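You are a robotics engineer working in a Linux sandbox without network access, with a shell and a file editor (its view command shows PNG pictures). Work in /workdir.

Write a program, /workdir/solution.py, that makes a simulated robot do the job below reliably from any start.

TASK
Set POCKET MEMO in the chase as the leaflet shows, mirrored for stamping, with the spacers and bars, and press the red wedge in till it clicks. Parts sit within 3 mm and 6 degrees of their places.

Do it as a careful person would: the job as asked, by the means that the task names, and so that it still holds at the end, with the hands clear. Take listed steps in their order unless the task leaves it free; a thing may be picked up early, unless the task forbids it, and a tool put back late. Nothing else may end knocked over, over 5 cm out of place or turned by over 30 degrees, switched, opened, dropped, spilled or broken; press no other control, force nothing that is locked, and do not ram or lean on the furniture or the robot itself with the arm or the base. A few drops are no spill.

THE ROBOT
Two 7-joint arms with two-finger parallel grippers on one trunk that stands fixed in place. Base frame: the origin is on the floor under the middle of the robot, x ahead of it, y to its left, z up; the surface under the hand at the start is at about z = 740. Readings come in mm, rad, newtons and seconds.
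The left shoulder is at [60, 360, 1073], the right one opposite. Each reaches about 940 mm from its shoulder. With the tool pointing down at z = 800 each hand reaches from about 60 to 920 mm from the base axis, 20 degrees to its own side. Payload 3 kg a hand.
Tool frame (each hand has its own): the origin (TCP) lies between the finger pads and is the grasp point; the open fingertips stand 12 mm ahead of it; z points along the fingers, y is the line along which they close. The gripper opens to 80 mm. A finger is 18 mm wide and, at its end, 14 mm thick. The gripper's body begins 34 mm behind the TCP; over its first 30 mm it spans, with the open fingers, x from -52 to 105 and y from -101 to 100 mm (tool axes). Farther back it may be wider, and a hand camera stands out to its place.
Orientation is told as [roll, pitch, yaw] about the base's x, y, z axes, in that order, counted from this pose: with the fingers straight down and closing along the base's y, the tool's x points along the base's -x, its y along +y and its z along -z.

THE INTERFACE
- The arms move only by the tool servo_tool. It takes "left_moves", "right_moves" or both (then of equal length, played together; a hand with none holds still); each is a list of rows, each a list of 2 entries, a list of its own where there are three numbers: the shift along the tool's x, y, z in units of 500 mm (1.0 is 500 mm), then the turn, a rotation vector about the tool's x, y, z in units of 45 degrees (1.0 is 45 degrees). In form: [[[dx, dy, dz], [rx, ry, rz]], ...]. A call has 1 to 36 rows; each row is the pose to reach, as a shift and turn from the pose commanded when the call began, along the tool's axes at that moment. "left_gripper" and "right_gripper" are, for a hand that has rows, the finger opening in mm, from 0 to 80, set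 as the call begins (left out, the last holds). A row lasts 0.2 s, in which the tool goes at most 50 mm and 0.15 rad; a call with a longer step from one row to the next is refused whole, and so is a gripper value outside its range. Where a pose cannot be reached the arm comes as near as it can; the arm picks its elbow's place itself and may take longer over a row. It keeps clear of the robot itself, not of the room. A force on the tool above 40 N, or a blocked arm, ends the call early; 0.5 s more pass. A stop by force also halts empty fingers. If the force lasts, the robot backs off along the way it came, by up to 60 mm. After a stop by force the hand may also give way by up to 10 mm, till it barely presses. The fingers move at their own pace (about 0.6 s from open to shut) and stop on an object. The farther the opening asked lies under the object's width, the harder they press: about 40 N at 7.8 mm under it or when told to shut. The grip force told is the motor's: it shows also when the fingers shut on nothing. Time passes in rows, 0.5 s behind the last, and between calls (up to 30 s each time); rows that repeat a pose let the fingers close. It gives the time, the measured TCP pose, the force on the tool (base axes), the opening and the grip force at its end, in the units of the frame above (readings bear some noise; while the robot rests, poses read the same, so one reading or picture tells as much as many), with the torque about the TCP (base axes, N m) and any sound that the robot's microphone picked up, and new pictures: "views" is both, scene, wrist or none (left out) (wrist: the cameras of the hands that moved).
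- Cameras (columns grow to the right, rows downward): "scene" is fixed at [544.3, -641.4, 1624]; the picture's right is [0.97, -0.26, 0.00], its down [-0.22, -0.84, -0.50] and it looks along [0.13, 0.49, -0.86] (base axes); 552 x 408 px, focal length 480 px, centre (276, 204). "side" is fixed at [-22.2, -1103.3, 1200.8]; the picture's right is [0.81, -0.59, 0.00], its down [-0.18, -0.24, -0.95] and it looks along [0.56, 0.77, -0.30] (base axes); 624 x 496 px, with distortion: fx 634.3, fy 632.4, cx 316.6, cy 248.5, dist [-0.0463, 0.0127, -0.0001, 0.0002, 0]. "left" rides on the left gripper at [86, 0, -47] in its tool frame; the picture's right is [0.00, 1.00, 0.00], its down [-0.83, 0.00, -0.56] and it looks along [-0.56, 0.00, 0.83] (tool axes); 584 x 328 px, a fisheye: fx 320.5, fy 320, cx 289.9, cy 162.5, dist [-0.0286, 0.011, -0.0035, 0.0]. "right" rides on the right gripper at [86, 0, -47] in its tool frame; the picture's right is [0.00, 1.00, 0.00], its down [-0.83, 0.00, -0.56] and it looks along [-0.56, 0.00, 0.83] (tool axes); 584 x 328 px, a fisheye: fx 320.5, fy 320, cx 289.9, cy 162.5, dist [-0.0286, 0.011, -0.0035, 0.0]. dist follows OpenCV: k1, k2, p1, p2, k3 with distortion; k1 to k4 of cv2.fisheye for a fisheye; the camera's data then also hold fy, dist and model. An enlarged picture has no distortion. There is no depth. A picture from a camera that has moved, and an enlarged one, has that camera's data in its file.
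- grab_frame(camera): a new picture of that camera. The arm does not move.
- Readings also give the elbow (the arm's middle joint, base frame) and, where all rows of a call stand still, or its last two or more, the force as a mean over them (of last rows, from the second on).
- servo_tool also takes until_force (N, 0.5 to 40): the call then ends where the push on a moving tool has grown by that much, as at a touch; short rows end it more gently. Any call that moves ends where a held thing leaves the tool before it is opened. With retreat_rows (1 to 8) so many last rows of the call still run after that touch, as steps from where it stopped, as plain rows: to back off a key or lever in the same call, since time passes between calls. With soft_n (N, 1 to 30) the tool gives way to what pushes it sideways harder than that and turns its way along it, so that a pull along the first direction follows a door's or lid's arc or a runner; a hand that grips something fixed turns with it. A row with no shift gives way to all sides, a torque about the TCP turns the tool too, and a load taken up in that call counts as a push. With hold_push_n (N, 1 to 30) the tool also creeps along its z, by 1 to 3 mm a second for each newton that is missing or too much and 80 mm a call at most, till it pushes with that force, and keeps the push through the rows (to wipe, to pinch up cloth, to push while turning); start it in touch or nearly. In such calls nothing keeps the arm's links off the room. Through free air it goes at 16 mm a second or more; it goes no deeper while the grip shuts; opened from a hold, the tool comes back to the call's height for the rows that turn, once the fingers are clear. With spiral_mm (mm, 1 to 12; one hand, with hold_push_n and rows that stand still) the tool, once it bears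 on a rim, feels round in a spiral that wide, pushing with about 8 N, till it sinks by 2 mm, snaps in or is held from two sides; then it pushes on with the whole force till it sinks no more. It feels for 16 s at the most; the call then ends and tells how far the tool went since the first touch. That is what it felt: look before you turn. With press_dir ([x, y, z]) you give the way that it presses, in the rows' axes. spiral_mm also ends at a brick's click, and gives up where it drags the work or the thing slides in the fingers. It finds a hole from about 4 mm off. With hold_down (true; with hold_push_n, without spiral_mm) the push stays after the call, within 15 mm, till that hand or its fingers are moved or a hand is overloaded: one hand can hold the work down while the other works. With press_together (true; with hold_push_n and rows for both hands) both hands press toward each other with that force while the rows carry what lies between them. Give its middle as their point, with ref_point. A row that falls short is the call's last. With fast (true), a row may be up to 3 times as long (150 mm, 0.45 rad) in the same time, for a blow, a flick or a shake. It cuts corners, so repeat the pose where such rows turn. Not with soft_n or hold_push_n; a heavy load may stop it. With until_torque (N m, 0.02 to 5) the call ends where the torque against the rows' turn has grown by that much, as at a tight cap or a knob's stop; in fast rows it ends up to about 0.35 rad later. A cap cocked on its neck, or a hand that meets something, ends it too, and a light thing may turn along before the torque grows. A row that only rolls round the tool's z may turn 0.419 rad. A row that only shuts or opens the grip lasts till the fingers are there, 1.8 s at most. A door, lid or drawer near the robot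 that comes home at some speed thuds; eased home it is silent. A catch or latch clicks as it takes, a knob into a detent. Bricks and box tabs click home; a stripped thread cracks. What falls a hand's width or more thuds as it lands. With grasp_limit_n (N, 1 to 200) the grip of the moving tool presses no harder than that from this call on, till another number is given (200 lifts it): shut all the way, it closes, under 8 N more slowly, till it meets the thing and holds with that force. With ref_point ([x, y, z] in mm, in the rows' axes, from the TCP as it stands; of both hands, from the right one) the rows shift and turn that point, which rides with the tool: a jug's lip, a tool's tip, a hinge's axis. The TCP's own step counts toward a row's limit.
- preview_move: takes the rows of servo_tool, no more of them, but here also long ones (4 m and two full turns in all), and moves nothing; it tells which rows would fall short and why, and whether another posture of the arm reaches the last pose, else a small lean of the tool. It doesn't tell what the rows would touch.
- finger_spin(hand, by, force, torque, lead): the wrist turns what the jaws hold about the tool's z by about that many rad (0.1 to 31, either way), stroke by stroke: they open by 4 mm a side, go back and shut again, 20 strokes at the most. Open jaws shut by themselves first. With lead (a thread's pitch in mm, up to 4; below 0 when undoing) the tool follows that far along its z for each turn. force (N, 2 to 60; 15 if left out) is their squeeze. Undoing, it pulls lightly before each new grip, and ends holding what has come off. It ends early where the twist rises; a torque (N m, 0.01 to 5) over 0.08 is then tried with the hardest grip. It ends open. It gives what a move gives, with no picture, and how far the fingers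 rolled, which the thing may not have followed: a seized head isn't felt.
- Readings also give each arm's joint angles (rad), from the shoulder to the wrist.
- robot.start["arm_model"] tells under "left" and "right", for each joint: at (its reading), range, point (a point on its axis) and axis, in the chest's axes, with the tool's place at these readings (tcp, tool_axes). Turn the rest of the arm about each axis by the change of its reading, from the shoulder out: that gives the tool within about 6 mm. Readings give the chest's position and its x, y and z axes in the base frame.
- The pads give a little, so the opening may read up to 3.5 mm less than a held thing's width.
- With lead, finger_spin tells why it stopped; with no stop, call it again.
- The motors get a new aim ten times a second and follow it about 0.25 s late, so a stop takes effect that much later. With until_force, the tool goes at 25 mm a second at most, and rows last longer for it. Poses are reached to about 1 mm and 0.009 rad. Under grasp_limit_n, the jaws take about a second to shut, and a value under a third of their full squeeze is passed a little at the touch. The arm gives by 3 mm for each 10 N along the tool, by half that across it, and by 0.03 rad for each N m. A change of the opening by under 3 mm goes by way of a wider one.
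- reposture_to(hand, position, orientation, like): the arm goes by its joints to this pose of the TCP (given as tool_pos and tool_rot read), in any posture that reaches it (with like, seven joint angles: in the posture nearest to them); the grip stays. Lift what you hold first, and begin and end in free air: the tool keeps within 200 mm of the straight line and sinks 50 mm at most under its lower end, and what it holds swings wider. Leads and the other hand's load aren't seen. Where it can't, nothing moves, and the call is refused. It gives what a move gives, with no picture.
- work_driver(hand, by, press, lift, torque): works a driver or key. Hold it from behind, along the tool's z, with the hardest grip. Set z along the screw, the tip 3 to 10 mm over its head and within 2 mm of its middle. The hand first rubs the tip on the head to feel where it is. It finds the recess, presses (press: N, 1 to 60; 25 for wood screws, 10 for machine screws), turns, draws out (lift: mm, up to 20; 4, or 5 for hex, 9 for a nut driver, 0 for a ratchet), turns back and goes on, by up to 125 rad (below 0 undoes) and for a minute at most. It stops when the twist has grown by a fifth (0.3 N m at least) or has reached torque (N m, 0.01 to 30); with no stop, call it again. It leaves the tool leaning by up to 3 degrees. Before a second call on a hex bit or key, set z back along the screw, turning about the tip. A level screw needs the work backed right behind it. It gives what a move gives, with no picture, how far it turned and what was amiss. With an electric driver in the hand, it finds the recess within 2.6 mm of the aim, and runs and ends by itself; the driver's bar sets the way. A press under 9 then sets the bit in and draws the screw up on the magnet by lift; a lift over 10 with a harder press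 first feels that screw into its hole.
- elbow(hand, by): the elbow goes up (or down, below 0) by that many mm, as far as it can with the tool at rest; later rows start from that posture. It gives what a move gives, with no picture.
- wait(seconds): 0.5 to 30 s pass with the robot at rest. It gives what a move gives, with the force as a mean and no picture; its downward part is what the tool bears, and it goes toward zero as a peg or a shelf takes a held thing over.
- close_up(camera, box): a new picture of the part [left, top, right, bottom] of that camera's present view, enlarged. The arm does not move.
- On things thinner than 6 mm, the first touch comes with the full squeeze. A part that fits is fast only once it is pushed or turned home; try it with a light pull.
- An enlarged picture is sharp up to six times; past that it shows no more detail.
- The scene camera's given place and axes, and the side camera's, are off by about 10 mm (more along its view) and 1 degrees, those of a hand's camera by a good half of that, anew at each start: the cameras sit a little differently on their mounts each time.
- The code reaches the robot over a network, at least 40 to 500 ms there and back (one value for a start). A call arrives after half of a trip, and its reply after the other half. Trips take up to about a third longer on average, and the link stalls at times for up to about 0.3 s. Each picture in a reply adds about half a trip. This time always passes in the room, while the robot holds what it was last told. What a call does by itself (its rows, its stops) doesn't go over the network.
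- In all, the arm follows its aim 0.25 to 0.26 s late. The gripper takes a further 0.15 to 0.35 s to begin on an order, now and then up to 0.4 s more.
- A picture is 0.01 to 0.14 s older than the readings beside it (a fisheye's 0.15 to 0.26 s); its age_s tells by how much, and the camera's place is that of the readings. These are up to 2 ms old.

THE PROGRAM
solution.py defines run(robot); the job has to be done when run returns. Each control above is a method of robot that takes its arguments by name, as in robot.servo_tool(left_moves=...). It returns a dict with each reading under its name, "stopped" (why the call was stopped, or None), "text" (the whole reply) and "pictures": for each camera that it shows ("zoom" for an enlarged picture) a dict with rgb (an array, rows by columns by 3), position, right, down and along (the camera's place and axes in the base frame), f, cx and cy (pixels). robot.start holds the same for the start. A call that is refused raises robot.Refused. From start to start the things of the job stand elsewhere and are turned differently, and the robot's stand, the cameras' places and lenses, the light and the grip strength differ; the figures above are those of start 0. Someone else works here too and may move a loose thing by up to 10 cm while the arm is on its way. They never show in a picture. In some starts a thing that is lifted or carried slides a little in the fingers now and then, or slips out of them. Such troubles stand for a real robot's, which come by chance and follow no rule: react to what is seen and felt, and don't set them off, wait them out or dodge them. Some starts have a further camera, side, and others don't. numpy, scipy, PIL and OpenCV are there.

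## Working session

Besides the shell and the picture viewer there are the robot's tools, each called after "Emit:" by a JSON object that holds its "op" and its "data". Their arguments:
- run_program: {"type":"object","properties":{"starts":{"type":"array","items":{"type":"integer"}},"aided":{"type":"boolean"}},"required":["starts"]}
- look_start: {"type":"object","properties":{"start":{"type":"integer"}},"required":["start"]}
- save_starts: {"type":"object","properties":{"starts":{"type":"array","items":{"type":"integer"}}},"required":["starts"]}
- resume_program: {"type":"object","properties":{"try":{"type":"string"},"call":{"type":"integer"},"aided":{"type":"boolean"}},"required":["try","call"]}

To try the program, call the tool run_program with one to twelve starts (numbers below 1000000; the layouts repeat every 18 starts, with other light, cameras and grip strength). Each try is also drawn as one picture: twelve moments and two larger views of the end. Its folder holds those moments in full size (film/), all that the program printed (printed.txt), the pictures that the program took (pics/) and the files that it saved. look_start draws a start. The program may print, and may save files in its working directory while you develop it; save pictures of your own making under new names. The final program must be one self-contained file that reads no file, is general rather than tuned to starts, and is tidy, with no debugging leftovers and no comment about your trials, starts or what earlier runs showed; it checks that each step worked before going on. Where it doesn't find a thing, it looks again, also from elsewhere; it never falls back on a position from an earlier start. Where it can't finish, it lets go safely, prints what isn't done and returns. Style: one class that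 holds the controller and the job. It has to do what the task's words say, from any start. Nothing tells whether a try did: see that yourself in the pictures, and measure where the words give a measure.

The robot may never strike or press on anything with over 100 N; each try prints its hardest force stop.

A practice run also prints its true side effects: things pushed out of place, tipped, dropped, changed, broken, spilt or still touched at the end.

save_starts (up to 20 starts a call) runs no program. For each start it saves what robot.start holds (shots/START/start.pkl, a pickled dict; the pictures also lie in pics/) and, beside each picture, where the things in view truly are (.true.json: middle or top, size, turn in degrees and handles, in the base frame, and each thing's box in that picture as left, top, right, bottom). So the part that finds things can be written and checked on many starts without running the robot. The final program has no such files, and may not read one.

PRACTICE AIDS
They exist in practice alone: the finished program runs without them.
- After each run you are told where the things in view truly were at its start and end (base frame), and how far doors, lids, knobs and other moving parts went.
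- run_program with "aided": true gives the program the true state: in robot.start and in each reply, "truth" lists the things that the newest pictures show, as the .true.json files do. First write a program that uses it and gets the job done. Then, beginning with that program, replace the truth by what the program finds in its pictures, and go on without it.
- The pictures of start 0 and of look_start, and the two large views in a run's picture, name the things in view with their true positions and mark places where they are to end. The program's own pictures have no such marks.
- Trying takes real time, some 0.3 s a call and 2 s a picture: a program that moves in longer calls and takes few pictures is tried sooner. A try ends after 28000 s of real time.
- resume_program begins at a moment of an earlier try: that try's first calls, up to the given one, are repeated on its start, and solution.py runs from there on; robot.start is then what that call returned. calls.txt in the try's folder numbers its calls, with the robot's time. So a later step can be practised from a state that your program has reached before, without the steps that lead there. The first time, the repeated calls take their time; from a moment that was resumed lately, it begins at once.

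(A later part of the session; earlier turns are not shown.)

```bash
cd /workdir && sed -n '1,420p' src/b_job.py
```

```text
# ---------------------------------------------------------------- the job

def lay_out():
    """The place of each part in the chase, in the order of the leaflet's steps."""
    slots, back, behind = [], INNER_DEPTH / 2, WALL_HEIGHT
    for line in LINES:
        right = (INNER_WIDTH if len(line) > 1 else SIZE[line[0]][0]) / 2
        for index, kind in enumerate(line):
            width, depth, height = SIZE[kind]
            slots.append(SimpleNamespace(kind=kind, pose=frame((right - width / 2, back - depth / 2, height / 2)),
                                         first=index == 0, last=index == len(line) - 1, behind=behind, filled=None))
            right -= width
        back, behind = back - depth, height
    return slots


def setting_grips(slot):
    """Poses of the tool, in the part's frame, that leave room for the fingers at the slot."""
    width, _, height = SIZE[slot.kind]
    top = height / 2 + TIP
    if slot.kind == "wedge":
        return [hand_pose((0, -2, top - 7), np.pi / 2)]
    if slot.kind == "wide bar":
        return [hand_pose((0, 0, top - 9), yaw) for yaw in (0, np.pi)]
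    if slot.kind == "narrow bar":  # by the end that lies beside a low spacer
        return [hand_pose((np.cos(yaw) * width / 2, 0, top - 6), yaw) for yaw in (0, np.pi)]
    aside = 0 if slot.first else width / 2 - PAD_HALF_WIDTH - (3 if slot.last else 2)
    return [hand_pose((aside, 0, top - (7.5 if slot.kind in GLYPH else 6)), yaw) for yaw in (0, np.pi)]


def likenesses(kind, pose):
    """The poses in which a part looks and serves the same, the most upright first."""
    turns = [frame()]
    if kind == "O" or kind not in GLYPH:
        turns.append(frame(yaw=np.pi))
    if kind not in GLYPH:
        turns += [frame(pitch=np.pi), frame(roll=np.pi)]
    return sorted((pose @ turn for turn in turns), key=lambda other: -round(other[2, 2], 3))


class Typesetter:
    def __init__(self, robot):
        self.robot = robot
        self.now = robot.start
        self.arms = [SimpleNamespace(name=name, side=side, shoulder=np.array([60, 360 * side, 1073.0]), mount=MOUNT,
                                     rest=hand_pose((380, 390 * side, 1080)), resting=False, held=None)
                     for name, side in (("right", -1), ("left", 1))]
        for arm in self.arms:
            arm.aim = self.tool(arm)
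        self.table = TABLE_GUESS
        self.chase = self.leaflet = None
        self.galleys, self.parts = [], []
        self.slots = lay_out()
        self.clicked = False

    # ------------------------------------------------------------ moving

    def reading(self, arm, name):
        return np.array(self.now[f"{arm.name}_{name}"], float)

    def tool(self, arm):
        return hand_pose(self.reading(arm, "tool_pos"), *self.reading(arm, "tool_rot")[::-1])

    def mid_yaw(self, arm, position):
        """The hand's yaw with the last joint in the middle of its range."""
        return heading(position - arm.shoulder) - arm.side * 45 * DEG

    def angles(self, arm, pose):
        """Yaw, tilt and roll of a tool pose, the yaw on the turn that the wrist can make."""
        roll, tilt, yaw = Rotation.from_matrix((pose @ FINGERS_DOWN)[:3, :3]).as_euler("xyz")
        middle = self.mid_yaw(arm, pose[:3, 3])
        return np.array([middle + wrap(yaw - middle), tilt, roll])

    def wrist(self, arm, pose):
        flange = pose[:3, 3] - WRIST_BACK * pose[:3, 2]
        outward = flange - arm.shoulder
        outward -= (outward @ pose[:3, 2]) * pose[:3, 2]
        return flange - WRIST_ASIDE * outward / norm(outward), outward

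    def reaches(self, arm, pose, spare=0.0):
        wrist, outward = self.wrist(arm, pose)
        twist = wrap(heading(-outward @ pose[:3, :3]) + arm.side * 45 * DEG)
        return (380 + spare < norm(wrist - arm.shoulder) < ARM_LENGTH - spare and abs(twist) < (152 - spare) * DEG
                and arm.side * pose[1, 3] > -230)

    def path(self, arm, start, goal, step):
        one, other = self.angles(arm, start), self.angles(arm, goal)
        shift = goal[:3, 3] - start[:3, 3]
        count = int(max(norm(shift) / step, norm(other - one) / min(0.13, 0.02 * step))) + 1
        return [hand_pose(start[:3, 3] + shift * k / count, *one + (other - one) * k / count)
                for k in range(1, count + 1)]

    def move(self, arm, *goals, step=35.0, opening=None, settle=0, **options):
        """Goes through the goals at step mm a row; tells whether the hand went all the way."""
        poses = [arm.aim]
        for goal in goals:
            poses += self.path(arm, poses[-1], goal, step)
        poses = poses[1:] + poses[-1:] * settle
        if opening is not None:
            options[f"{arm.name}_gripper"] = float(np.clip(opening, 0, 80))
        arm.resting = False
        for first in range(0, len(poses), 36):
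            batch = poses[first:first + 36]
            rows = [[(row[:3, 3] / 500).tolist(), (Rotation.from_matrix(row[:3, :3]).as_rotvec() / (45 * DEG)).tolist()]
                    for row in inv(arm.aim) @ batch]
            self.now = self.robot.servo_tool(**{f"{arm.name}_moves": rows}, **options)
            error = self.tool(arm)[:3, 3] - batch[-1][:3, 3]
            if self.now["stopped"] or "short" in self.now["text"] or norm(error) > 15:
                arm.aim = self.tool(arm)
                return False
            # Rows count from the robot's own aim, which is known only roughly after a stop.
            arm.aim = nudged(batch[-1], error * (0.3 if settle and step > 10 else 0))
        return True

    def lifted(self, pose, height=CARRY_HEIGHT):
        return nudged(pose, UP * max(0, self.table + height - pose[2, 3]))

    def travel(self, arm, goal, opening=None):
        """Takes the hand to a pose in free air, round the leaflet and with the other arm out of the way."""
        for other in self.arms:
            if other is not arm and not other.resting and goal is not arm.rest:
                self.park(other)

        def drawn_back(pose):
            away = self.leaflet[:3, 1] if self.leaflet is not None else np.zeros(3)
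            ahead = (pose[:3, 3] - self.leaflet[:3, 3]) @ away + 170 if away.any() else 0
            return nudged(pose, 20 * UP - away * max(ahead, 40))

        def room_along(route):
            poses = [pose for one, other in zip(route, route[1:]) for pose in self.path(arm, one, other, 25)]
            return min(self.room(arm, poses, width, solids).min(), 8) - 50 * sum(
                not self.reaches(arm, pose, -6) for pose in poses)

        start, solids = self.lifted(arm.aim), self.solids()
        width = max(self.reading(arm, "gripper_width"), opening or 0)
        ways = [[], [drawn_back(start)], [drawn_back(goal)], [drawn_back(start), drawn_back(goal)]]
        route = max(([start, *way, goal] for way in ways), key=room_along)
        if not self.move(arm, *route, step=25 if arm.held else 42, opening=opening, settle=3):
            raise LookupError(f"the {arm.name} hand was stopped on its way")

    def park(self, arm):
        self.travel(arm, arm.rest)
        arm.resting = True

    # ------------------------------------------------------------ what stands in the way

    def fixtures(self):
        solids = []
        for galley, quarter in product(self.galleys, range(4)):
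            rim = galley @ frame(yaw=quarter * np.pi / 2) @ frame((GALLEY_WIDTH / 2 - 2, 0, GALLEY_RIM / 2))
            solids.append((rim, (6, GALLEY_WIDTH, GALLEY_RIM)))
        if self.chase is not None:
            solids += placed(self.chase, model("chase").solids) + self.forme()
        return solids + self.leaflet_solids()

    def leaflet_solids(self):
        if self.leaflet is None:
            return []
        slab = self.leaflet @ frame(roll=LEAFLET_SLOPE) @ frame((0, LEAFLET_LENGTH / 2, -60))
        return [(slab, (LEAFLET_WIDTH + 16, LEAFLET_LENGTH, 124))]

    def forme(self, but=None):
        return [(self.chase @ slot.filled, SIZE[slot.kind]) for slot in self.slots
                if slot.filled is not None and slot is not but]

    def loose_solids(self, but=None):
        return [(part.pose, np.add(SIZE[part.kind], 2 * RELIEF * UP)) for part in self.parts
                if part.score > 0.5 and (but is None or norm((part.pose - but.pose)[:3, 3]) > 12)]

    def solids(self, but=None):
        ground = [(frame((0, 0, self.table - 100)), (4000, 4000, 200))]
        ground += [(galley, (GALLEY_WIDTH, GALLEY_WIDTH, 2 * GALLEY_FLOOR)) for galley in self.galleys]
        return ground + self.fixtures() + self.loose_solids(but)

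    def room(self, arm, poses, opening, solids):
        """The room to spare round the hand, for each of several poses."""
        fingers = finger_points(opening)
        points = np.array([[*apply(pose, np.r_[fingers, BODY_POINTS]), self.wrist(arm, pose)[0]] for pose in poses])
        return (clearance(points, solids) - np.r_[[0] * len(fingers), [5] * len(BODY_POINTS), 75]).min(1)

    def support(self, point):
        """The height of the surface under a point."""
        if (abs(apply(inv(self.chase), point)[:2]) < (INNER_WIDTH / 2, INNER_DEPTH / 2)).all():
            return self.chase[2, 3]
        on_galley = any((abs(apply(inv(galley), point)[:2]) < GALLEY_WIDTH / 2).all() for galley in self.galleys)
        return self.table + GALLEY_FLOOR * on_galley

    # ------------------------------------------------------------ looking

    def picture(self, arm, target=None, half=None):
        """An enlarged picture from the hand's camera: of half mm round a target, or as wide as can be."""
        middle, radius = np.array([290.0, 164.0]), 164.0
        if target is not None:
            sight = apply(inv(self.tool(arm) @ arm.mount), target)
            radius = np.clip(320 * half / norm(sight), 50, 164)
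            middle = middle + 320 * np.arctan2(norm(sight[:2]), sight[2]) * sight[:2] / (norm(sight[:2]) + 1e-6)
            middle = np.clip(middle, radius, np.array([584, 328]) - radius)
        box = [round(edge) for edge in (*(middle.round() - int(radius)), *(middle.round() + int(radius)))]
        shot = self.robot.close_up(camera=arm.name, box=box)["pictures"]["zoom"]
        tool = self.tool(arm)
        axes = Rotation.from_matrix(np.transpose([shot["right"], shot["down"], shot["along"]])).as_matrix()
        tool[:3, :3] = axes @ MOUNT[:3, :3].T
        return SimpleNamespace(arm=arm, tool=tool, camera=tool @ arm.mount, focal=shot["f"],
                               centre=np.array([shot["cx"], shot["cy"]]),
                               image=cv2.GaussianBlur(np.float32(shot["rgb"]), (0, 0), 0.8),
                               fingers=placed(tool, finger_solids(self.reading(arm, "gripper_width"))))

    def viewpoint(self, arm, target, distance, yaw, tilt=28 * DEG, pull=1.0):
        """A free pose of the hand with the target in sight, turned about as asked."""
        def at(turn, lean):
            pose = hand_pose(target, turn, lean)
            return pose @ frame(distance * np.array([0.47, 0, -0.883]) - MOUNT[:3, 3])

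        choices = product(yaw + np.arange(-180, 180, 20) * DEG, np.arange(-35, 36, 7) * DEG)
        solids = self.solids()
        for choice in sorted(choices, key=lambda c: pull * abs(c[0] - yaw) + abs(c[1] - tilt)):
            pose = at(*choice)
            if self.reaches(arm, pose, 10) and self.room(arm, [pose], 80, solids)[0] > 15:
                return pose
        raise LookupError("there is no place to look from")

    def overview(self, shift=(0, 0)):
        """Pictures of the whole table from above."""
        views = []
        for arm, columns in zip(self.arms, ((-520, -290, -60), (170, 400))):
            rows = [(450, 34), (590, 24), (660, 5)]
            for y in columns:
                for x, tilt in rows:
                    camera = (x + shift[0], y + shift[1], self.table + 390)
                    pose = hand_pose(camera, 0, tilt * DEG) @ frame(-MOUNT[:3, 3])
                    while pose[0, 3] > 450 and not self.reaches(arm, pose, 5):
                        pose[0, 3] -= 10
                    self.travel(arm, pose, opening=80)
                    views.append(self.picture(arm))
                rows.reverse()
        return views

    def mosaic(self, views, height):
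        centre = np.array([700, -50, height])
        tops = np.array([top_view(view, centre, 660, 3) for view in views])
        return np.ma.median(np.ma.masked_invalid(tops), axis=0).filled(np.nan), centre, 3

    def calibrate(self, arm):
        """Finds how the camera sits on the hand from views of the chase, and feels for the chase's floor."""
        middle = self.chase[:3, 3]
        across = heading(self.chase[:, 1]) - arm.side * 90 * DEG
        views = []
        for aside in (-100, 100):
            self.travel(arm, self.viewpoint(arm, middle + (-60, -aside * arm.side, 0), 290, 0.0, 7 * DEG), 80)
            views.append(self.picture(arm, middle, 105))
        for yaw, tilt, distance in ((0, 0, 170), (across, -10, 170), (across, 25, 190), (2 * across, 25, 220)):
            self.travel(arm, self.viewpoint(arm, middle, distance, yaw, tilt * DEG, pull=3))
            views.append(self.picture(arm, middle, 100))
        mount, found = fit_mount(views, MOUNT, self.chase)
        if found.share < 0.6:
            raise LookupError(f"the {arm.name} camera does not make out the chase")
        self.chase = found.pose
        above = hand_pose(self.chase[:3, 3] + (TIP + 9) * UP, across)
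        if not self.reaches(arm, above):
            above = hand_pose(above[:3, 3] + (-20, 25 * arm.side, 0), across)
        self.travel(arm, self.lifted(above), opening=0)
        self.move(arm, above, step=12, settle=2)
        if self.move(arm, nudged(above, -20 * UP), step=1, until_force=3):
            raise LookupError("the floor of the chase was not felt")
        floor = self.tool(arm)[2, 3] - TIP
        arm.mount, found = fit_mount(views, mount, self.chase, floor)
        self.chase, self.table = found.pose, floor - FLOOR_HEIGHT

    def get_bearings(self, attempt):
        views = self.overview(np.multiply(attempt, (-20, 25)))
        # The tab and the leaflet face away from the setter.
        self.chase = find_chase(*self.mosaic(views, self.table + 10), np.arange(-132, -45, 3) * DEG)
        if self.chase is None:
            raise LookupError("the chase is not in sight")
        self.leaflet = find_leaflet(*self.mosaic(views, self.table), self.chase)
        for arm in self.arms[::-1]:
            self.calibrate(arm)
        for view in views:
            view.camera = view.tool @ view.arm.mount
        self.leaflet = find_leaflet(*self.mosaic(views, self.table), self.chase)
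        self.galleys = [nudged(pose, -5 * UP) for pose in find_galleys(*self.mosaic(views, self.table + 5))]
        self.take_stock(views)

    def detect(self, view, centre, half):
        """Whatever looks like a loose part in one view."""
        def standing(kind, face, rest, relief=0.0):
            height = extent(kind, rest)[2]
            top = along_sight(view, face[:3, 3], self.support(face[:3, 3]) + height + relief)
            return frame(top - (height / 2 + relief) * UP, heading(face[:, 0])) @ rest

        def in_the_open(pose, solids):
            points = pose[:3, 3] + np.array([0 * UP, (self.support(pose[:3, 3]) + 4 - pose[2, 3]) * UP])
            return (clearance(points, solids).min() > 2
                    and not hidden(points, view.camera[:3, 3], self.leaflet_solids()).any())

        parts, solids = [], self.fixtures()
        for score, letter, face in find_types(view, centre, half, self.table):
            pose = standing(letter, face, frame(), RELIEF)
            if in_the_open(pose, self.forme()):
                parts.append(SimpleNamespace(kind=letter, pose=pose, score=score))
                solids.append((pose, np.add(SIZE[letter], 6)))
        for kind in {slot.kind for slot in self.slots if slot.filled is None and slot.kind not in GLYPH}:
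            hits = [(score, standing(kind, face, RESTINGS[index]))
                    for score, index, face in find_blocks(view, centre, half, self.table, kind) if score > 0.25]
            for score, pose in [hit for hit in hits if in_the_open(hit[1], solids)][:5]:
                found = fit([view], kind, pose, solids, reach=3)
                parts.append(SimpleNamespace(kind=kind, pose=found.pose, score=score * (0.3 + 0.7 * found.share)))
        return parts

    def note(self, parts):
        """Keeps the best of the sightings that share a place."""
        self.parts = []
        for part in sorted(parts, key=lambda part: -part.score - (part.kind in GLYPH)):
            rivals = [(other.pose, SIZE[other.kind]) for other in self.parts]
            if clearance(part.pose[:3, 3], rivals) > 1.5:
                self.parts.append(part)

    def take_stock(self, views):
        self.note([part for view in views for part in
                   self.detect(view, along_sight(view, apply(view.camera, UP), self.table), 260)])

    def examine(self, part):
        """Looks closely at a part and its neighbours; gives the part as it lies now, or None."""
        place = part.pose[:3, 3]
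        arm = min(self.arms, key=lambda arm: norm(place - arm.shoulder) + 90 * arm.resting)
        first = self.viewpoint(arm, place, 200, self.angles(arm, arm.aim)[0], pull=0.15)
        self.travel(arm, first, opening=80)
        sightings = self.detect(self.picture(arm, place, 130), place, 125)
        self.note(sightings + [other for other in self.parts if norm(other.pose[:3, 3] - place) > 45])
        near = [other for other in self.parts if other.kind == part.kind and norm(other.pose[:3, 3] - place) < 45]
        if not near:
            return None
        part, half = near[0], max(SIZE[part.kind]) / 2 + 20
        views = [self.picture(arm, part.pose[:3, 3], half)]
        beside = [first @ frame(shift) for shift in ((0, 70, 0), (0, -70, 0), (70, 0, -20), (-70, 0, -20))]
        self.travel(arm, max(beside, key=lambda pose: 100 * self.reaches(arm, pose)
                             + min(15, self.room(arm, [pose], 80, self.solids())[0])))
        views.append(self.picture(arm, part.pose[:3, 3], half))
        found = self.recognise(views, part)
        if found.share < (0.6 if part.kind in GLYPH else 0.45):
            part.score = 0.0
            return None
        part.pose, part.score = found.pose, 1.0
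        return part

    def recognise(self, views, part):
        """Fits a part to close views; a long block is tried on both of its long faces."""
        poses = [part.pose]
        if max(SIZE[part.kind]) > 30:
            rolled = part.pose @ frame(roll=np.pi / 2)
            poses.append(nudged(rolled, UP * (extent(part.kind, rolled) - extent(part.kind, part.pose)) / 2))
        solids = self.fixtures() + self.loose_solids(part)
        fits = [fit(views, part.kind, pose, solids, reach=3, slack=(2, 0.004)) for pose in poses]
        return max(fits, key=lambda found: found.share + 0.1 * abs(found.pose[2, 2]))

    def locate(self, kind):
        for attempt in range(3):
            if attempt:
                self.take_stock(self.overview(np.multiply(attempt - 1, (-40, 50))))
            for _ in range(4):
                choices = [part for part in self.parts if part.kind == kind and part.score > 0.45 - 0.15 * attempt]
                part = choices and self.examine(max(choices, key=lambda part: part.score))
                if part:
                    return part
        raise RuntimeError(f"the {kind} is nowhere to be seen")

    def refit_chase(self, arm):
        solids = self.forme() + self.loose_solids()
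        if arm.held:
            solids.append((self.tool(arm) @ arm.held.pose, np.add(SIZE[arm.held.kind], 3)))
        view = self.picture(arm, self.chase[:3, 3], 95)
        fits = [fit([view], "chase", self.chase, solids, reach, turn * DEG, slack=(0.01, 0.0001))
                for reach, turn in ((2, 1.5), (12, 8))]
        found = max(fits, key=lambda found: found.share)
        if found.share < 0.42:
            raise LookupError("the chase is not where it was")
        self.chase = frame((*found.pose[:2, 3], self.chase[2, 3]), heading(found.pose[:, 0]))

    # ------------------------------------------------------------ choosing grips

    def grasp(self, arm, part, pose, grip, solids):
        """A way to take a part that lies at pose with that grip, or None."""
        tool = pose @ grip
        if not (self.reaches(arm, tool) and self.reaches(arm, self.lifted(tool))):
            return None
        width = abs(grip[:3, 1]) @ SIZE[part.kind]
        for gap in (14, 8, 4):
            room = self.room(arm, [tool, nudged(tool, 15 * UP)], width + gap, solids).min()
            if room > (1.5 if gap > 4 else 0):
                cost = 14 - gap + 3 * arm.resting + norm(tool[:3, 3] - arm.shoulder) / 50
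                return SimpleNamespace(arm=arm, pose=pose, grip=grip, width=width, opening=width + gap, cost=cost,
                                       spot=None)
        return None

    def direct_grasp(self, part, pose, slot, solids):
        """The best grasp with which the part can go straight to its slot, or None."""
        grasps = [self.grasp(arm, part, like, grip, solids)
                  for arm, grip, like in product(self.arms, setting_grips(slot), likenesses(part.kind, pose))
                  if like[2, 2] > 0.95 and self.reaches(arm, self.chase @ slot.pose @ grip, 3)]
        return min(filter(None, grasps), key=lambda grasp: grasp.cost, default=None)

    def free_spots(self, part):
        """Clear places on the table between the arms."""
        grid = np.array(list(product(np.arange(-230, 120, 20), np.arange(-400, 401, 20), [0]))) + (
            self.chase[0, 3], 0, self.table + 5)
        room = clearance(grid, self.fixtures() + self.loose_solids(part)) - max(SIZE[part.kind]) / 2
        merit = np.minimum(room, 45) - 0.08 * norm(grid[:, :2] - (520, 0), axis=1)
        hits = [(merit[i], None, frame(grid[i])) for i in np.argsort(-merit)[:150]
                if room[i] > 15 and self.support(grid[i]) == self.table]
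        return [pose[:2, 3] for _, _, pose in distinct(hits, 70)[:6]]

    def shifting_grasp(self, part, slot, solids):
        """A grasp, with a free spot where it can leave the part more upright or easier to take."""
        size, grasps = np.array(SIZE[part.kind]), []
        across = [axis for axis in (0, 1) if abs(part.pose[2, axis]) < 0.5 and size[axis] < 60]
        depth = min(14, extent(part.kind, part.pose)[2] - 3)
        for arm, axis, way, tilt, shallow in product(self.arms, across, (-1, 1), np.arange(-28, 57, 7) * DEG, (0, 4)):
            lowest = TIP * np.cos(tilt) + PAD_HALF_WIDTH * abs(np.sin(tilt))
```

```bash
cd /workdir && sed -n '421,900p' src/b_job.py; cat dev/tail.py build.py lg.sh ed.py
```

```text
            rise = extent(part.kind, part.pose)[2] / 2 - depth + shallow + lowest
            tool = hand_pose(part.pose[:3, 3], heading(way * part.pose[:, axis]) - np.pi / 2, tilt)
            tool = nudged(tool, rise * UP - 6 * tool[:3, 2] * (1, 1, 0))
            grasp = self.grasp(arm, part, part.pose, inv(part.pose) @ tool, solids)
            if grasp:
                grasp.cost += 15 * abs(tilt) + 2 * shallow
                grasps.append(grasp)
        spots = self.free_spots(part)
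        for grasp in sorted(grasps, key=lambda grasp: grasp.cost):
            for rest, lean in self.ways_down(part, grasp):
                for spot, yaw in product(spots, sorted(np.arange(-180, 180, 30) * DEG, key=abs)):
                    standing = frame((*spot, self.table + extent(part.kind, rest)[2] / 2), yaw) @ rest
                    leaning = frame((*spot, self.table + extent(part.kind, lean)[2] / 2), yaw) @ lean
                    down = self.grasp(grasp.arm, part, nudged(leaning, UP), grasp.grip, solids)
                    if down and (rest[2, 2] < 0.5 or self.direct_grasp(part, standing, slot, solids)):
                        grasp.spot = SimpleNamespace(leaning=leaning, standing=standing, opening=down.opening)
                        return grasp
        return None

    def ways_down(self, part, grasp):
        """How a part can be set down, rolled toward upright: pairs of how it rests and how it is let go."""
        tool = part.pose @ grasp.grip
        tilt = self.angles(grasp.arm, tool)[1]
        before = likenesses(part.kind, part.pose)[0][2, 2]
        for roll in (0,) if before > 0.7 else (-np.pi / 2, np.pi / 2):
            turned = nudged(part.pose, np.r_[-part.pose[:3, 3], roll * tool[:3, 1]])
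            upward = turned[:3, abs(turned[2, :3]).argmax()]
            turned = nudged(turned, np.r_[0, 0, 0, np.cross(upward * np.sign(upward[2]), UP)])
            rest = likenesses(part.kind, turned)[0]
            missing = np.clip(tilt + roll, -28 * DEG, 56 * DEG) - (tilt + roll)
            if rest[2, 2] > min(before + 0.5, 0.9) and abs(missing) < 21 * DEG:
                yield rest, nudged(turned, np.r_[0, 0, 0, missing * tool[:3, 1]])

    # ------------------------------------------------------------ taking and leaving parts

    def take(self, part, grasp):
        arm, pose = grasp.arm, grasp.pose
        self.travel(arm, self.lifted(pose @ grasp.grip), grasp.opening)
        view = self.picture(arm, pose[:3, 3], max(SIZE[part.kind]) / 2 + 16)
        found = fit([view], part.kind, pose, self.fixtures() + self.loose_solids(part), 3, slack=(0.05, 0.001))
        if found.share < (0.55 if part.kind in GLYPH else 0.35):
            raise LookupError(f"the {part.kind} has moved")
        tool = found.pose @ grasp.grip
        self.move(arm, nudged(tool, 16 * UP), step=12, settle=2)
        if not self.move(arm, tool, step=3, until_force=6, settle=2):
            raise LookupError(f"something is in the way of the fingers at the {part.kind}")
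        self.move(arm, opening=0, step=1, settle=6)
        self.parts = [other for other in self.parts if other is not part]
        arm.held = SimpleNamespace(kind=part.kind, pose=inv(self.tool(arm)) @ found.pose, width=grasp.width,
                                   origin=found.pose)
        self.check_grip(arm)

    def check_grip(self, arm):
        if not -4 < self.reading(arm, "gripper_width") - arm.held.width < 1.5:
            raise LookupError(f"the {arm.held.kind} is not in the fingers as it should be")

    def view_held(self, arm):
        """Measures how the part sits between the fingers."""
        held = arm.held
        self.check_grip(arm)
        pinched = held.pose[:3, abs(held.pose[1, :3]).argmax()]
        squared = nudged(held.pose, np.r_[0, -held.pose[1, 3], 0, np.cross(pinched * np.sign(pinched[1]), (0, 1, 0))])
        tool = self.tool(arm)
        view = self.picture(arm, (tool @ squared)[:3, 3], max(SIZE[held.kind]) / 2 + 15)
        found = fit([view], held.kind, view.tool @ squared, reach=3, turn=10 * DEG,
                    axes=view.tool[:3, [2, 0, 1]], slack=(0.3, 0.004))
        if found.share < 0.45:
            raise LookupError(f"the {held.kind} has slid in the fingers")
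        held.pose = inv(view.tool) @ found.pose

    def put_down(self, arm, leaning, standing, opening):
        held = arm.held
        tool = leaning @ inv(held.pose)
        self.travel(arm, self.lifted(tool))
        self.check_grip(arm)
        self.move(arm, nudged(tool, 10 * UP), step=10)
        self.move(arm, nudged(tool, -1.5 * UP), step=1.2, until_force=3)
        self.move(arm, opening=opening, step=1, settle=5)
        arm.held = None
        self.parts.append(SimpleNamespace(kind=held.kind, pose=standing, score=1.1))
        self.move(arm, self.lifted(arm.aim), step=10)

    # ------------------------------------------------------------ setting

    def guide(self, arm, slot, *offsets, **options):
        """Moves the held part through poses given relative to its slot."""
        return self.move(arm, *(self.chase @ slot.pose @ offset @ inv(arm.held.pose) for offset in offsets), **options)

    def ease(self, arm, slot, *offsets):
        """Guides the held part along a way that ought to be free."""
        if not self.guide(arm, slot, *offsets, step=2.5, until_force=4):
            raise LookupError(f"the {slot.kind} met something on its way into the chase")

    def tip_height(self, arm, slot):
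        """How high over the floor the fingertips would be with the held part in its slot."""
        return apply(slot.pose @ inv(arm.held.pose), finger_points(arm.held.width))[:, 2].min()

    def release(self, arm, slot, short=0.0):
        """Lets go of the part, which counts as loose until it is seen in its slot."""
        self.move(arm, opening=arm.held.width + 6, step=1, settle=5)
        arm.held = None
        part = SimpleNamespace(kind=slot.kind, pose=self.chase @ slot.pose @ frame((0, -short, 0)), score=1.1)
        self.parts.append(part)
        self.move(arm, self.lifted(arm.aim, FLOOR_HEIGHT + 28 + TIP), step=4)
        return part

    def set_sort(self, arm, slot):
        """Slides a type or spacer up to its neighbour; the last of a line follows the left wall into its gap.

        Behind the wide bar the fingers have no room to open, so the part is left short of it.
        """
        short = SWING if slot.behind > WALL_HEIGHT else 0
        z = max(1.3, slot.behind + 1.5 - self.tip_height(arm, slot))
        x, y = (0.5, -23.7) if slot.last else (-3.5, -max(3.5, short))
        self.guide(arm, slot, frame((x, y, 27)), step=12, settle=2)
        self.ease(arm, slot, frame((x, y, z)))
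        if slot.last:
            self.guide(arm, slot, frame((-1.8, y, z)), step=1, settle=1)
            self.ease(arm, slot, frame((-1.8, -18, z)), frame((-0.6, -12, z)), frame((-0.6, -short - 2, z)))
        x = -0.6 if slot.last else 1.3
        self.guide(arm, slot, *[frame((x, 1 - short, z))] * 4, frame((min(x, 0.3), -short, z)), step=1)
        return self.release(arm, slot, short)

    def push_home(self, arm, slot, part):
        """Pushes a part toward the tab: the wide bar with both fingers, the others with the back of one."""
        short = -apply(inv(self.chase @ slot.pose), part.pose[:3, 3])[1]
        _, depth, height = SIZE[slot.kind]
        if slot.kind == "wide bar":
            yaw, opening, front, tips = np.pi / 2, 40, PAD_HALF_WIDTH, 3.5
        else:
            yaw, opening, front, tips = (arm.side - 1) * np.pi / 2, 0, FINGER_THICKNESS, WALL_HEIGHT + 1.5

        def at(y, z=tips):
            return self.chase @ slot.pose @ hand_pose((0, y - depth / 2 - front, z + TIP - height / 2), yaw)

        self.move(arm, at(-short - 3, 28), step=12, opening=opening, settle=4)
        if not self.move(arm, at(-short - 3), step=3, until_force=5):
            raise LookupError(f"there is no room for the fingers behind the {slot.kind}")
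        if self.move(arm, at(-1.5), step=2.5, until_force=5):
            self.move(arm, *[at(1.2)] * 3, at(-3), step=1)
        part.pose = self.chase @ slot.pose

    def tilt_in(self, arm, slot, y, z):
        """Dips one end of a bar, leans it on its wall and lowers the other end past the opposite wall."""
        way = np.sign(arm.held.pose[0, 0])
        length, _, height = SIZE[slot.kind]

        def at(x, low, high):
            corner = np.array([way * length / 2, 0, -height / 2])
            return frame(corner + (way * x, y, low), pitch=way * np.arcsin((high - low) / length)) @ frame(-corner)

        self.guide(arm, slot, at(-3.5, 27, 36), step=12, settle=2)
        self.ease(arm, slot, at(-3.5, 5, 14.5))
        self.guide(arm, slot, at(0.3, 5, 14.5), step=1, settle=2)
        self.ease(arm, slot, at(0.5, 5, 9), at(0, 1.5, z))
        return at(0, 1.5, z)

    def set_wide_bar(self, arm, slot):
        """Lays the bar across the middle of the open part of the chase, where the fingers have room."""
        self.tilt_in(arm, slot, -22, 1.5)
        return self.release(arm, slot, 22)

    def set_narrow_bar(self, arm, slot):
        z = SIZE["spacer"][2] + 0.8 - self.tip_height(arm, slot)
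        inside = self.tilt_in(arm, slot, -4, z)
        self.guide(arm, slot, *[nudged(inside, (0, 5, 0))] * 3, nudged(inside, (0, 3.7, 0)), step=1)
        return self.release(arm, slot)

    def set_wedge(self, arm, slot):
        """Leans the wedge on the narrow bar just over the wall, and lowers it along the bar."""
        z = max(1.5, slot.behind + 1.3 - self.tip_height(arm, slot))
        self.guide(arm, slot, frame((0, -5, 27)), step=12, settle=2)
        self.ease(arm, slot, frame((0, -5, 12.4)))
        self.guide(arm, slot, frame((0, 1, 12.4)), step=1, settle=2)
        self.ease(arm, slot, frame((0, 0.6, 8)))
        self.guide(arm, slot, frame((0, -0.4, z)), step=1.5, until_force=4)
        return self.release(arm, slot)

    def check_slot(self, arm, slot):
        """Looks whether the part sits in its slot, and notes how."""
        place = self.chase @ slot.pose
        view = self.picture(arm, place[:3, 3], max(SIZE[slot.kind]) / 2 + 16)
        solids = placed(self.chase, model("chase").solids) + self.forme(but=slot)
        found = fit([view], slot.kind, place, solids, reach=3, turn=6 * DEG, slack=(0.1, 0.002))
        offset = inv(place) @ found.pose
        good = found.share > 0.45 and norm(offset[:2, 3]) < 2.6 and abs(heading(offset[:, 0])) < 5 * DEG
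        slot.filled = inv(self.chase) @ found.pose if good else None
        return good

    def set_part(self, grasp, slot):
        arm = grasp.arm
        self.travel(arm, self.lifted(self.chase @ slot.pose @ grasp.grip, CARRY_HEIGHT + 8))
        self.view_held(arm)
        self.refit_chase(arm)
        setter = {"wide bar": self.set_wide_bar, "narrow bar": self.set_narrow_bar, "wedge": self.set_wedge}
        self.finish_part(arm, slot, setter.get(slot.kind, self.set_sort)(arm, slot))

    def finish_part(self, arm, slot, part):
        if norm((part.pose - self.chase @ slot.pose)[:2, 3]) > 1.5:
            self.push_home(arm, slot, part)
        self.travel(arm, self.viewpoint(arm, self.chase[:3, 3], 175, self.angles(arm, arm.aim)[0], 14 * DEG))
        self.move(arm, opening=80, step=1)
        self.refit_chase(arm)
        if not self.check_slot(arm, slot):
            raise LookupError(f"the {slot.kind} does not sit in its place")
        self.parts = [other for other in self.parts if other is not part]

    def bring(self, slot):
        """One carry of a part: into its slot, or to a spot from where it can be set."""
        part = self.locate(slot.kind)
        solids = self.solids(but=part)
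        grasp = self.direct_grasp(part, part.pose, slot, solids) or self.shifting_grasp(part, slot, solids)
        if not grasp:
            raise LookupError(f"the {slot.kind} cannot be gripped where it lies")
        self.take(part, grasp)
        if grasp.spot:
            self.put_down(grasp.arm, **vars(grasp.spot))
        else:
            self.set_part(grasp, slot)

    def press_wedge(self, attempt):
        slot = self.slots[-1]
        top = self.chase @ slot.filled @ hand_pose((0, 0, SIZE["wedge"][2] / 2 + TIP), np.pi / 2)
        arm = min((arm for arm in self.arms if self.reaches(arm, top)), key=lambda arm: arm.resting)
        self.travel(arm, self.lifted(top), opening=0)
        self.move(arm, nudged(top, 12 * UP), step=12, settle=2)
        self.move(arm, nudged(top, -15 * UP), step=0.8, until_force=22 + 6 * attempt)
        self.clicked = "click" in self.now["text"]
        self.move(arm, self.lifted(arm.aim), step=10)

    def recover(self):
        """Lifts the hands clear, and lays what they still hold on a free spot."""
        for arm in self.arms:
            held = arm.held
            if held and self.reading(arm, "gripper_width") < 5:
                arm.held = None
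                self.parts.append(SimpleNamespace(kind=held.kind, pose=frame((*arm.aim[:2, 3], self.table)), score=1.1))
            if not arm.resting:
                self.move(arm, self.lifted(arm.aim), step=8, settle=1)
            if arm.held:
                self.put_down(arm, held.origin, held.origin, held.width + 8)

    def persist(self, step, done, tries):
        """Repeats a step, clearing up after each setback, until it is done."""
        attempt = 0
        while not done():
            if attempt == tries:
                raise RuntimeError("a step failed again and again")
            try:
                if attempt:
                    self.recover()
                step(attempt)
            except (LookupError, self.robot.Refused) as setback:
                print(f"Trying again: {setback}.")
            attempt += 1

    def work(self):
        try:
            self.persist(self.get_bearings, lambda: self.parts, 3)
            for slot in self.slots:
                self.persist(lambda _: self.bring(slot), lambda: slot.filled is not None, 10)
            self.persist(self.press_wedge, lambda: self.clicked, 3)
            print("POCKET MEMO is set, and the wedge has clicked.")
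        except RuntimeError as problem:
            missing = [slot.kind for slot in self.slots if slot.filled is None]
            print(f"Not done, as {problem}. Not set: {', '.join(missing) or 'nothing'}. The wedge is not locked.")
        for arm in self.arms:
            if not arm.resting:
                self.park(arm)


def run(robot):
    Typesetter(robot).work()


# ================= DEV TAIL
import pickle, time, sys, os
np.set_printoptions(suppress=True, linewidth=200)
_NAME={'blank spacer':'spacer','locking wedge':'wedge','wide bar':'wide bar','narrow bar':'narrow bar',**{f'letter {c.lower()} type':c for c in GLYPH}}
_LOG=open('log.txt','w'); _S=SimpleNamespace(n=0,truth=[],job=None,k=0)
def log(*a): _LOG.write(' '.join(str(x) for x in a)+'\n'); _LOG.flush()
_print=print
def print(*a): _print(*a); log('!!',*a)
def _p(pose):
    r,p,y=Rotation.from_matrix(pose[:3,:3]).as_euler('xyz')/DEG
    return f'({pose[0,3]:.1f} {pose[1,3]:.1f} {pose[2,3]:.1f} y{y:.1f} p{p:.1f} r{r:.1f})'
class _Robot:
    def __init__(s,r): s.r=r; s.start=r.start; s.Refused=r.Refused
    def __getattr__(s,name):
        def f(**kw):
            _S.n+=1
            out=getattr(s.r,name)(**kw)
            if out.get('pictures'): _S.truth=out.get('truth') or []
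            return out
        return f
_fit=fit
def fit(views,kind,pose,solids=(),*a,**kw):
    r=_fit(views,kind,pose,solids,*a,**kw); who=sys._getframe(1).f_code.co_name
    if who in ('detect',): return r
    T=[t for t in _S.truth if _NAME.get(t['name'])==kind or kind=='chase' and 'chase' in t['name']]
    t=min(T,key=lambda t:norm(r.pose[:3,3]-t['centre']),default=None)
    d=(r.pose-pose)[:3,3].round(1)
    log(f'   fit[{_S.n}] {who} {kind} {_p(r.pose)} d{d} share {r.share:.2f}/{r.sought}',f"true {t['centre'][:2]} z{t['foot_top_z']} y{t['yaw']} t{t['tilt']}" if t else '')
    if who!='fit_mount':
        vs=[SimpleNamespace(**{**vars(v),'arm':None,'image':None}) for v in views]
        pickle.dump((vs,kind,pose,list(solids),a,kw,r),open(f'fit{_S.n:04d}.pkl','wb'))
    return r
class Dev(Typesetter):
    def move(s,arm,*goals,**kw):
        goal=goals[-1] if goals else arm.aim
        ok=super().move(arm,*goals,**kw); n=s.now
        extra=[l[:150] for l in n['text'].split('\n') if not l.startswith(('left_','right_','chest','time')) and 'joints allow' not in l]
        fr=[sys._getframe(i).f_code.co_name for i in (1,2,3)]; who=next(f for f in fr if f not in('guide','travel','ease'))
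        e=s.tool(arm)[:3,3]-goal[:3,3]
        log(f"[{_S.n}] t{n['time']:.0f} {arm.name[0]} {who} {_p(goal@FINGERS_DOWN)} e{e.round(1)} F{n[arm.name+'_ft_force']} w{n[arm.name+'_gripper_width']}",'' if ok else 'STOP',*extra)
        return ok
    def picture(s,*a,**k):
        v=super().picture(*a,**k); v.n=_S.n; return v
    def calibrate(s,arm):
        super().calibrate(arm); log('CAL',arm.name,arm.mount[:3,3].round(1),_p(s.chase))
    def take_stock(s,views):
        super().take_stock(views)
        log('STOCK',' '.join(f'{p.kind}:{p.score:.2f}@{p.pose[0,3]:.0f},{p.pose[1,3]:.0f}' for p in s.parts if p.score>.42))
        log('FIX',[_p(g) for g in s.galleys],s.leaflet is not None and _p(s.leaflet))
    def snapshot(s):
        pickle.dump({k:v for k,v in vars(s).items() if k not in('robot','now')},open(f'state{_S.n:04d}.pkl','wb'))
    def bring(s,slot):
        s.snapshot(); log(f'=== BRING {slot.kind} at call {_S.n}')
        if STOP_AT is not None and slot is s.slots[STOP_AT]: raise RuntimeError('dev stop')
        _S.k+=1
        if _S.k>MAX_BRINGS: raise RuntimeError('dev limit')
        super().bring(slot)
    def press_wedge(s,a):
        s.snapshot(); log(f'=== PRESS at call {_S.n}'); super().press_wedge(a)
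    def check_slot(s,arm,slot):
        ok=super().check_slot(arm,slot); log('   SLOT',slot.kind,ok and _p(inv(slot.pose)@slot.filled)); return ok
    def get_bearings(s,a):
        if not s.parts: super().get_bearings(a)
def run(robot):
    job=Dev(_Robot(robot))
    if RESUME:
        vars(job).update(pickle.loads(bytes.fromhex(RESUME[1]))); _S.n=RESUME[0]
    job.work()
import sys,argparse
p=argparse.ArgumentParser(); p.add_argument('--final',action='store_true'); p.add_argument('--stop',type=int); p.add_argument('--max',type=int,default=60); p.add_argument('--resume',nargs=2)
a=p.parse_args()
s=open('/workdir/src/a_vision.py').read()+open('/workdir/src/b_job.py').read()
if not a.final:
    r=None
    if a.resume: r=(int(a.resume[1]),open(f'/workdir/runs/{a.resume[0]}/state{int(a.resume[1]):04d}.pkl','rb').read().hex())
    s+=open('/workdir/dev/tail.py').read()+f'STOP_AT={a.stop}\nMAX_BRINGS={a.max}\nRESUME={r!r}\n'
compile(s,'solution.py','exec'); open('/workdir/solution.py','w').write(s)
#!/bin/bash
# lg.sh RUNPREFIX : compact log
for d in /workdir/runs/$1*; do echo "# $d"; cut -c1-${W:-190} $d/log.txt | grep -v -P '^(?!.*STOP).*( overview | calibrate | examine | park | take \(| set_part | release | recover )' | grep -v -E "fit_mount|refit_chase|recognise| take [A-Z]|check_slot [A-Z]|view_held [A-Z]|${X:-zzz}" | sed 's/stopped in row \([0-9]*\) ([a-z]* hand): the force on the tool changed.*/touch@\1/'; done
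def sub(f,old,new,n=1):
    p='/workdir/'+{'a':'src/a_vision.py','b':'src/b_job.py','t':'dev/tail.py'}[f]; s=open(p).read()
    assert s.count(old)==n,(s.count(old),old); open(p,'w').write(s.replace(old,new))
def between(f,a,b,new):
    p='/workdir/'+{'a':'src/a_vision.py','b':'src/b_job.py','t':'dev/tail.py'}[f]; s=open(p).read()
    assert s.count(a)==1,(s.count(a),a); i=s.index(a); j=s.index(b,i+1); open(p,'w').write(s[:i]+new+s[j:])
```

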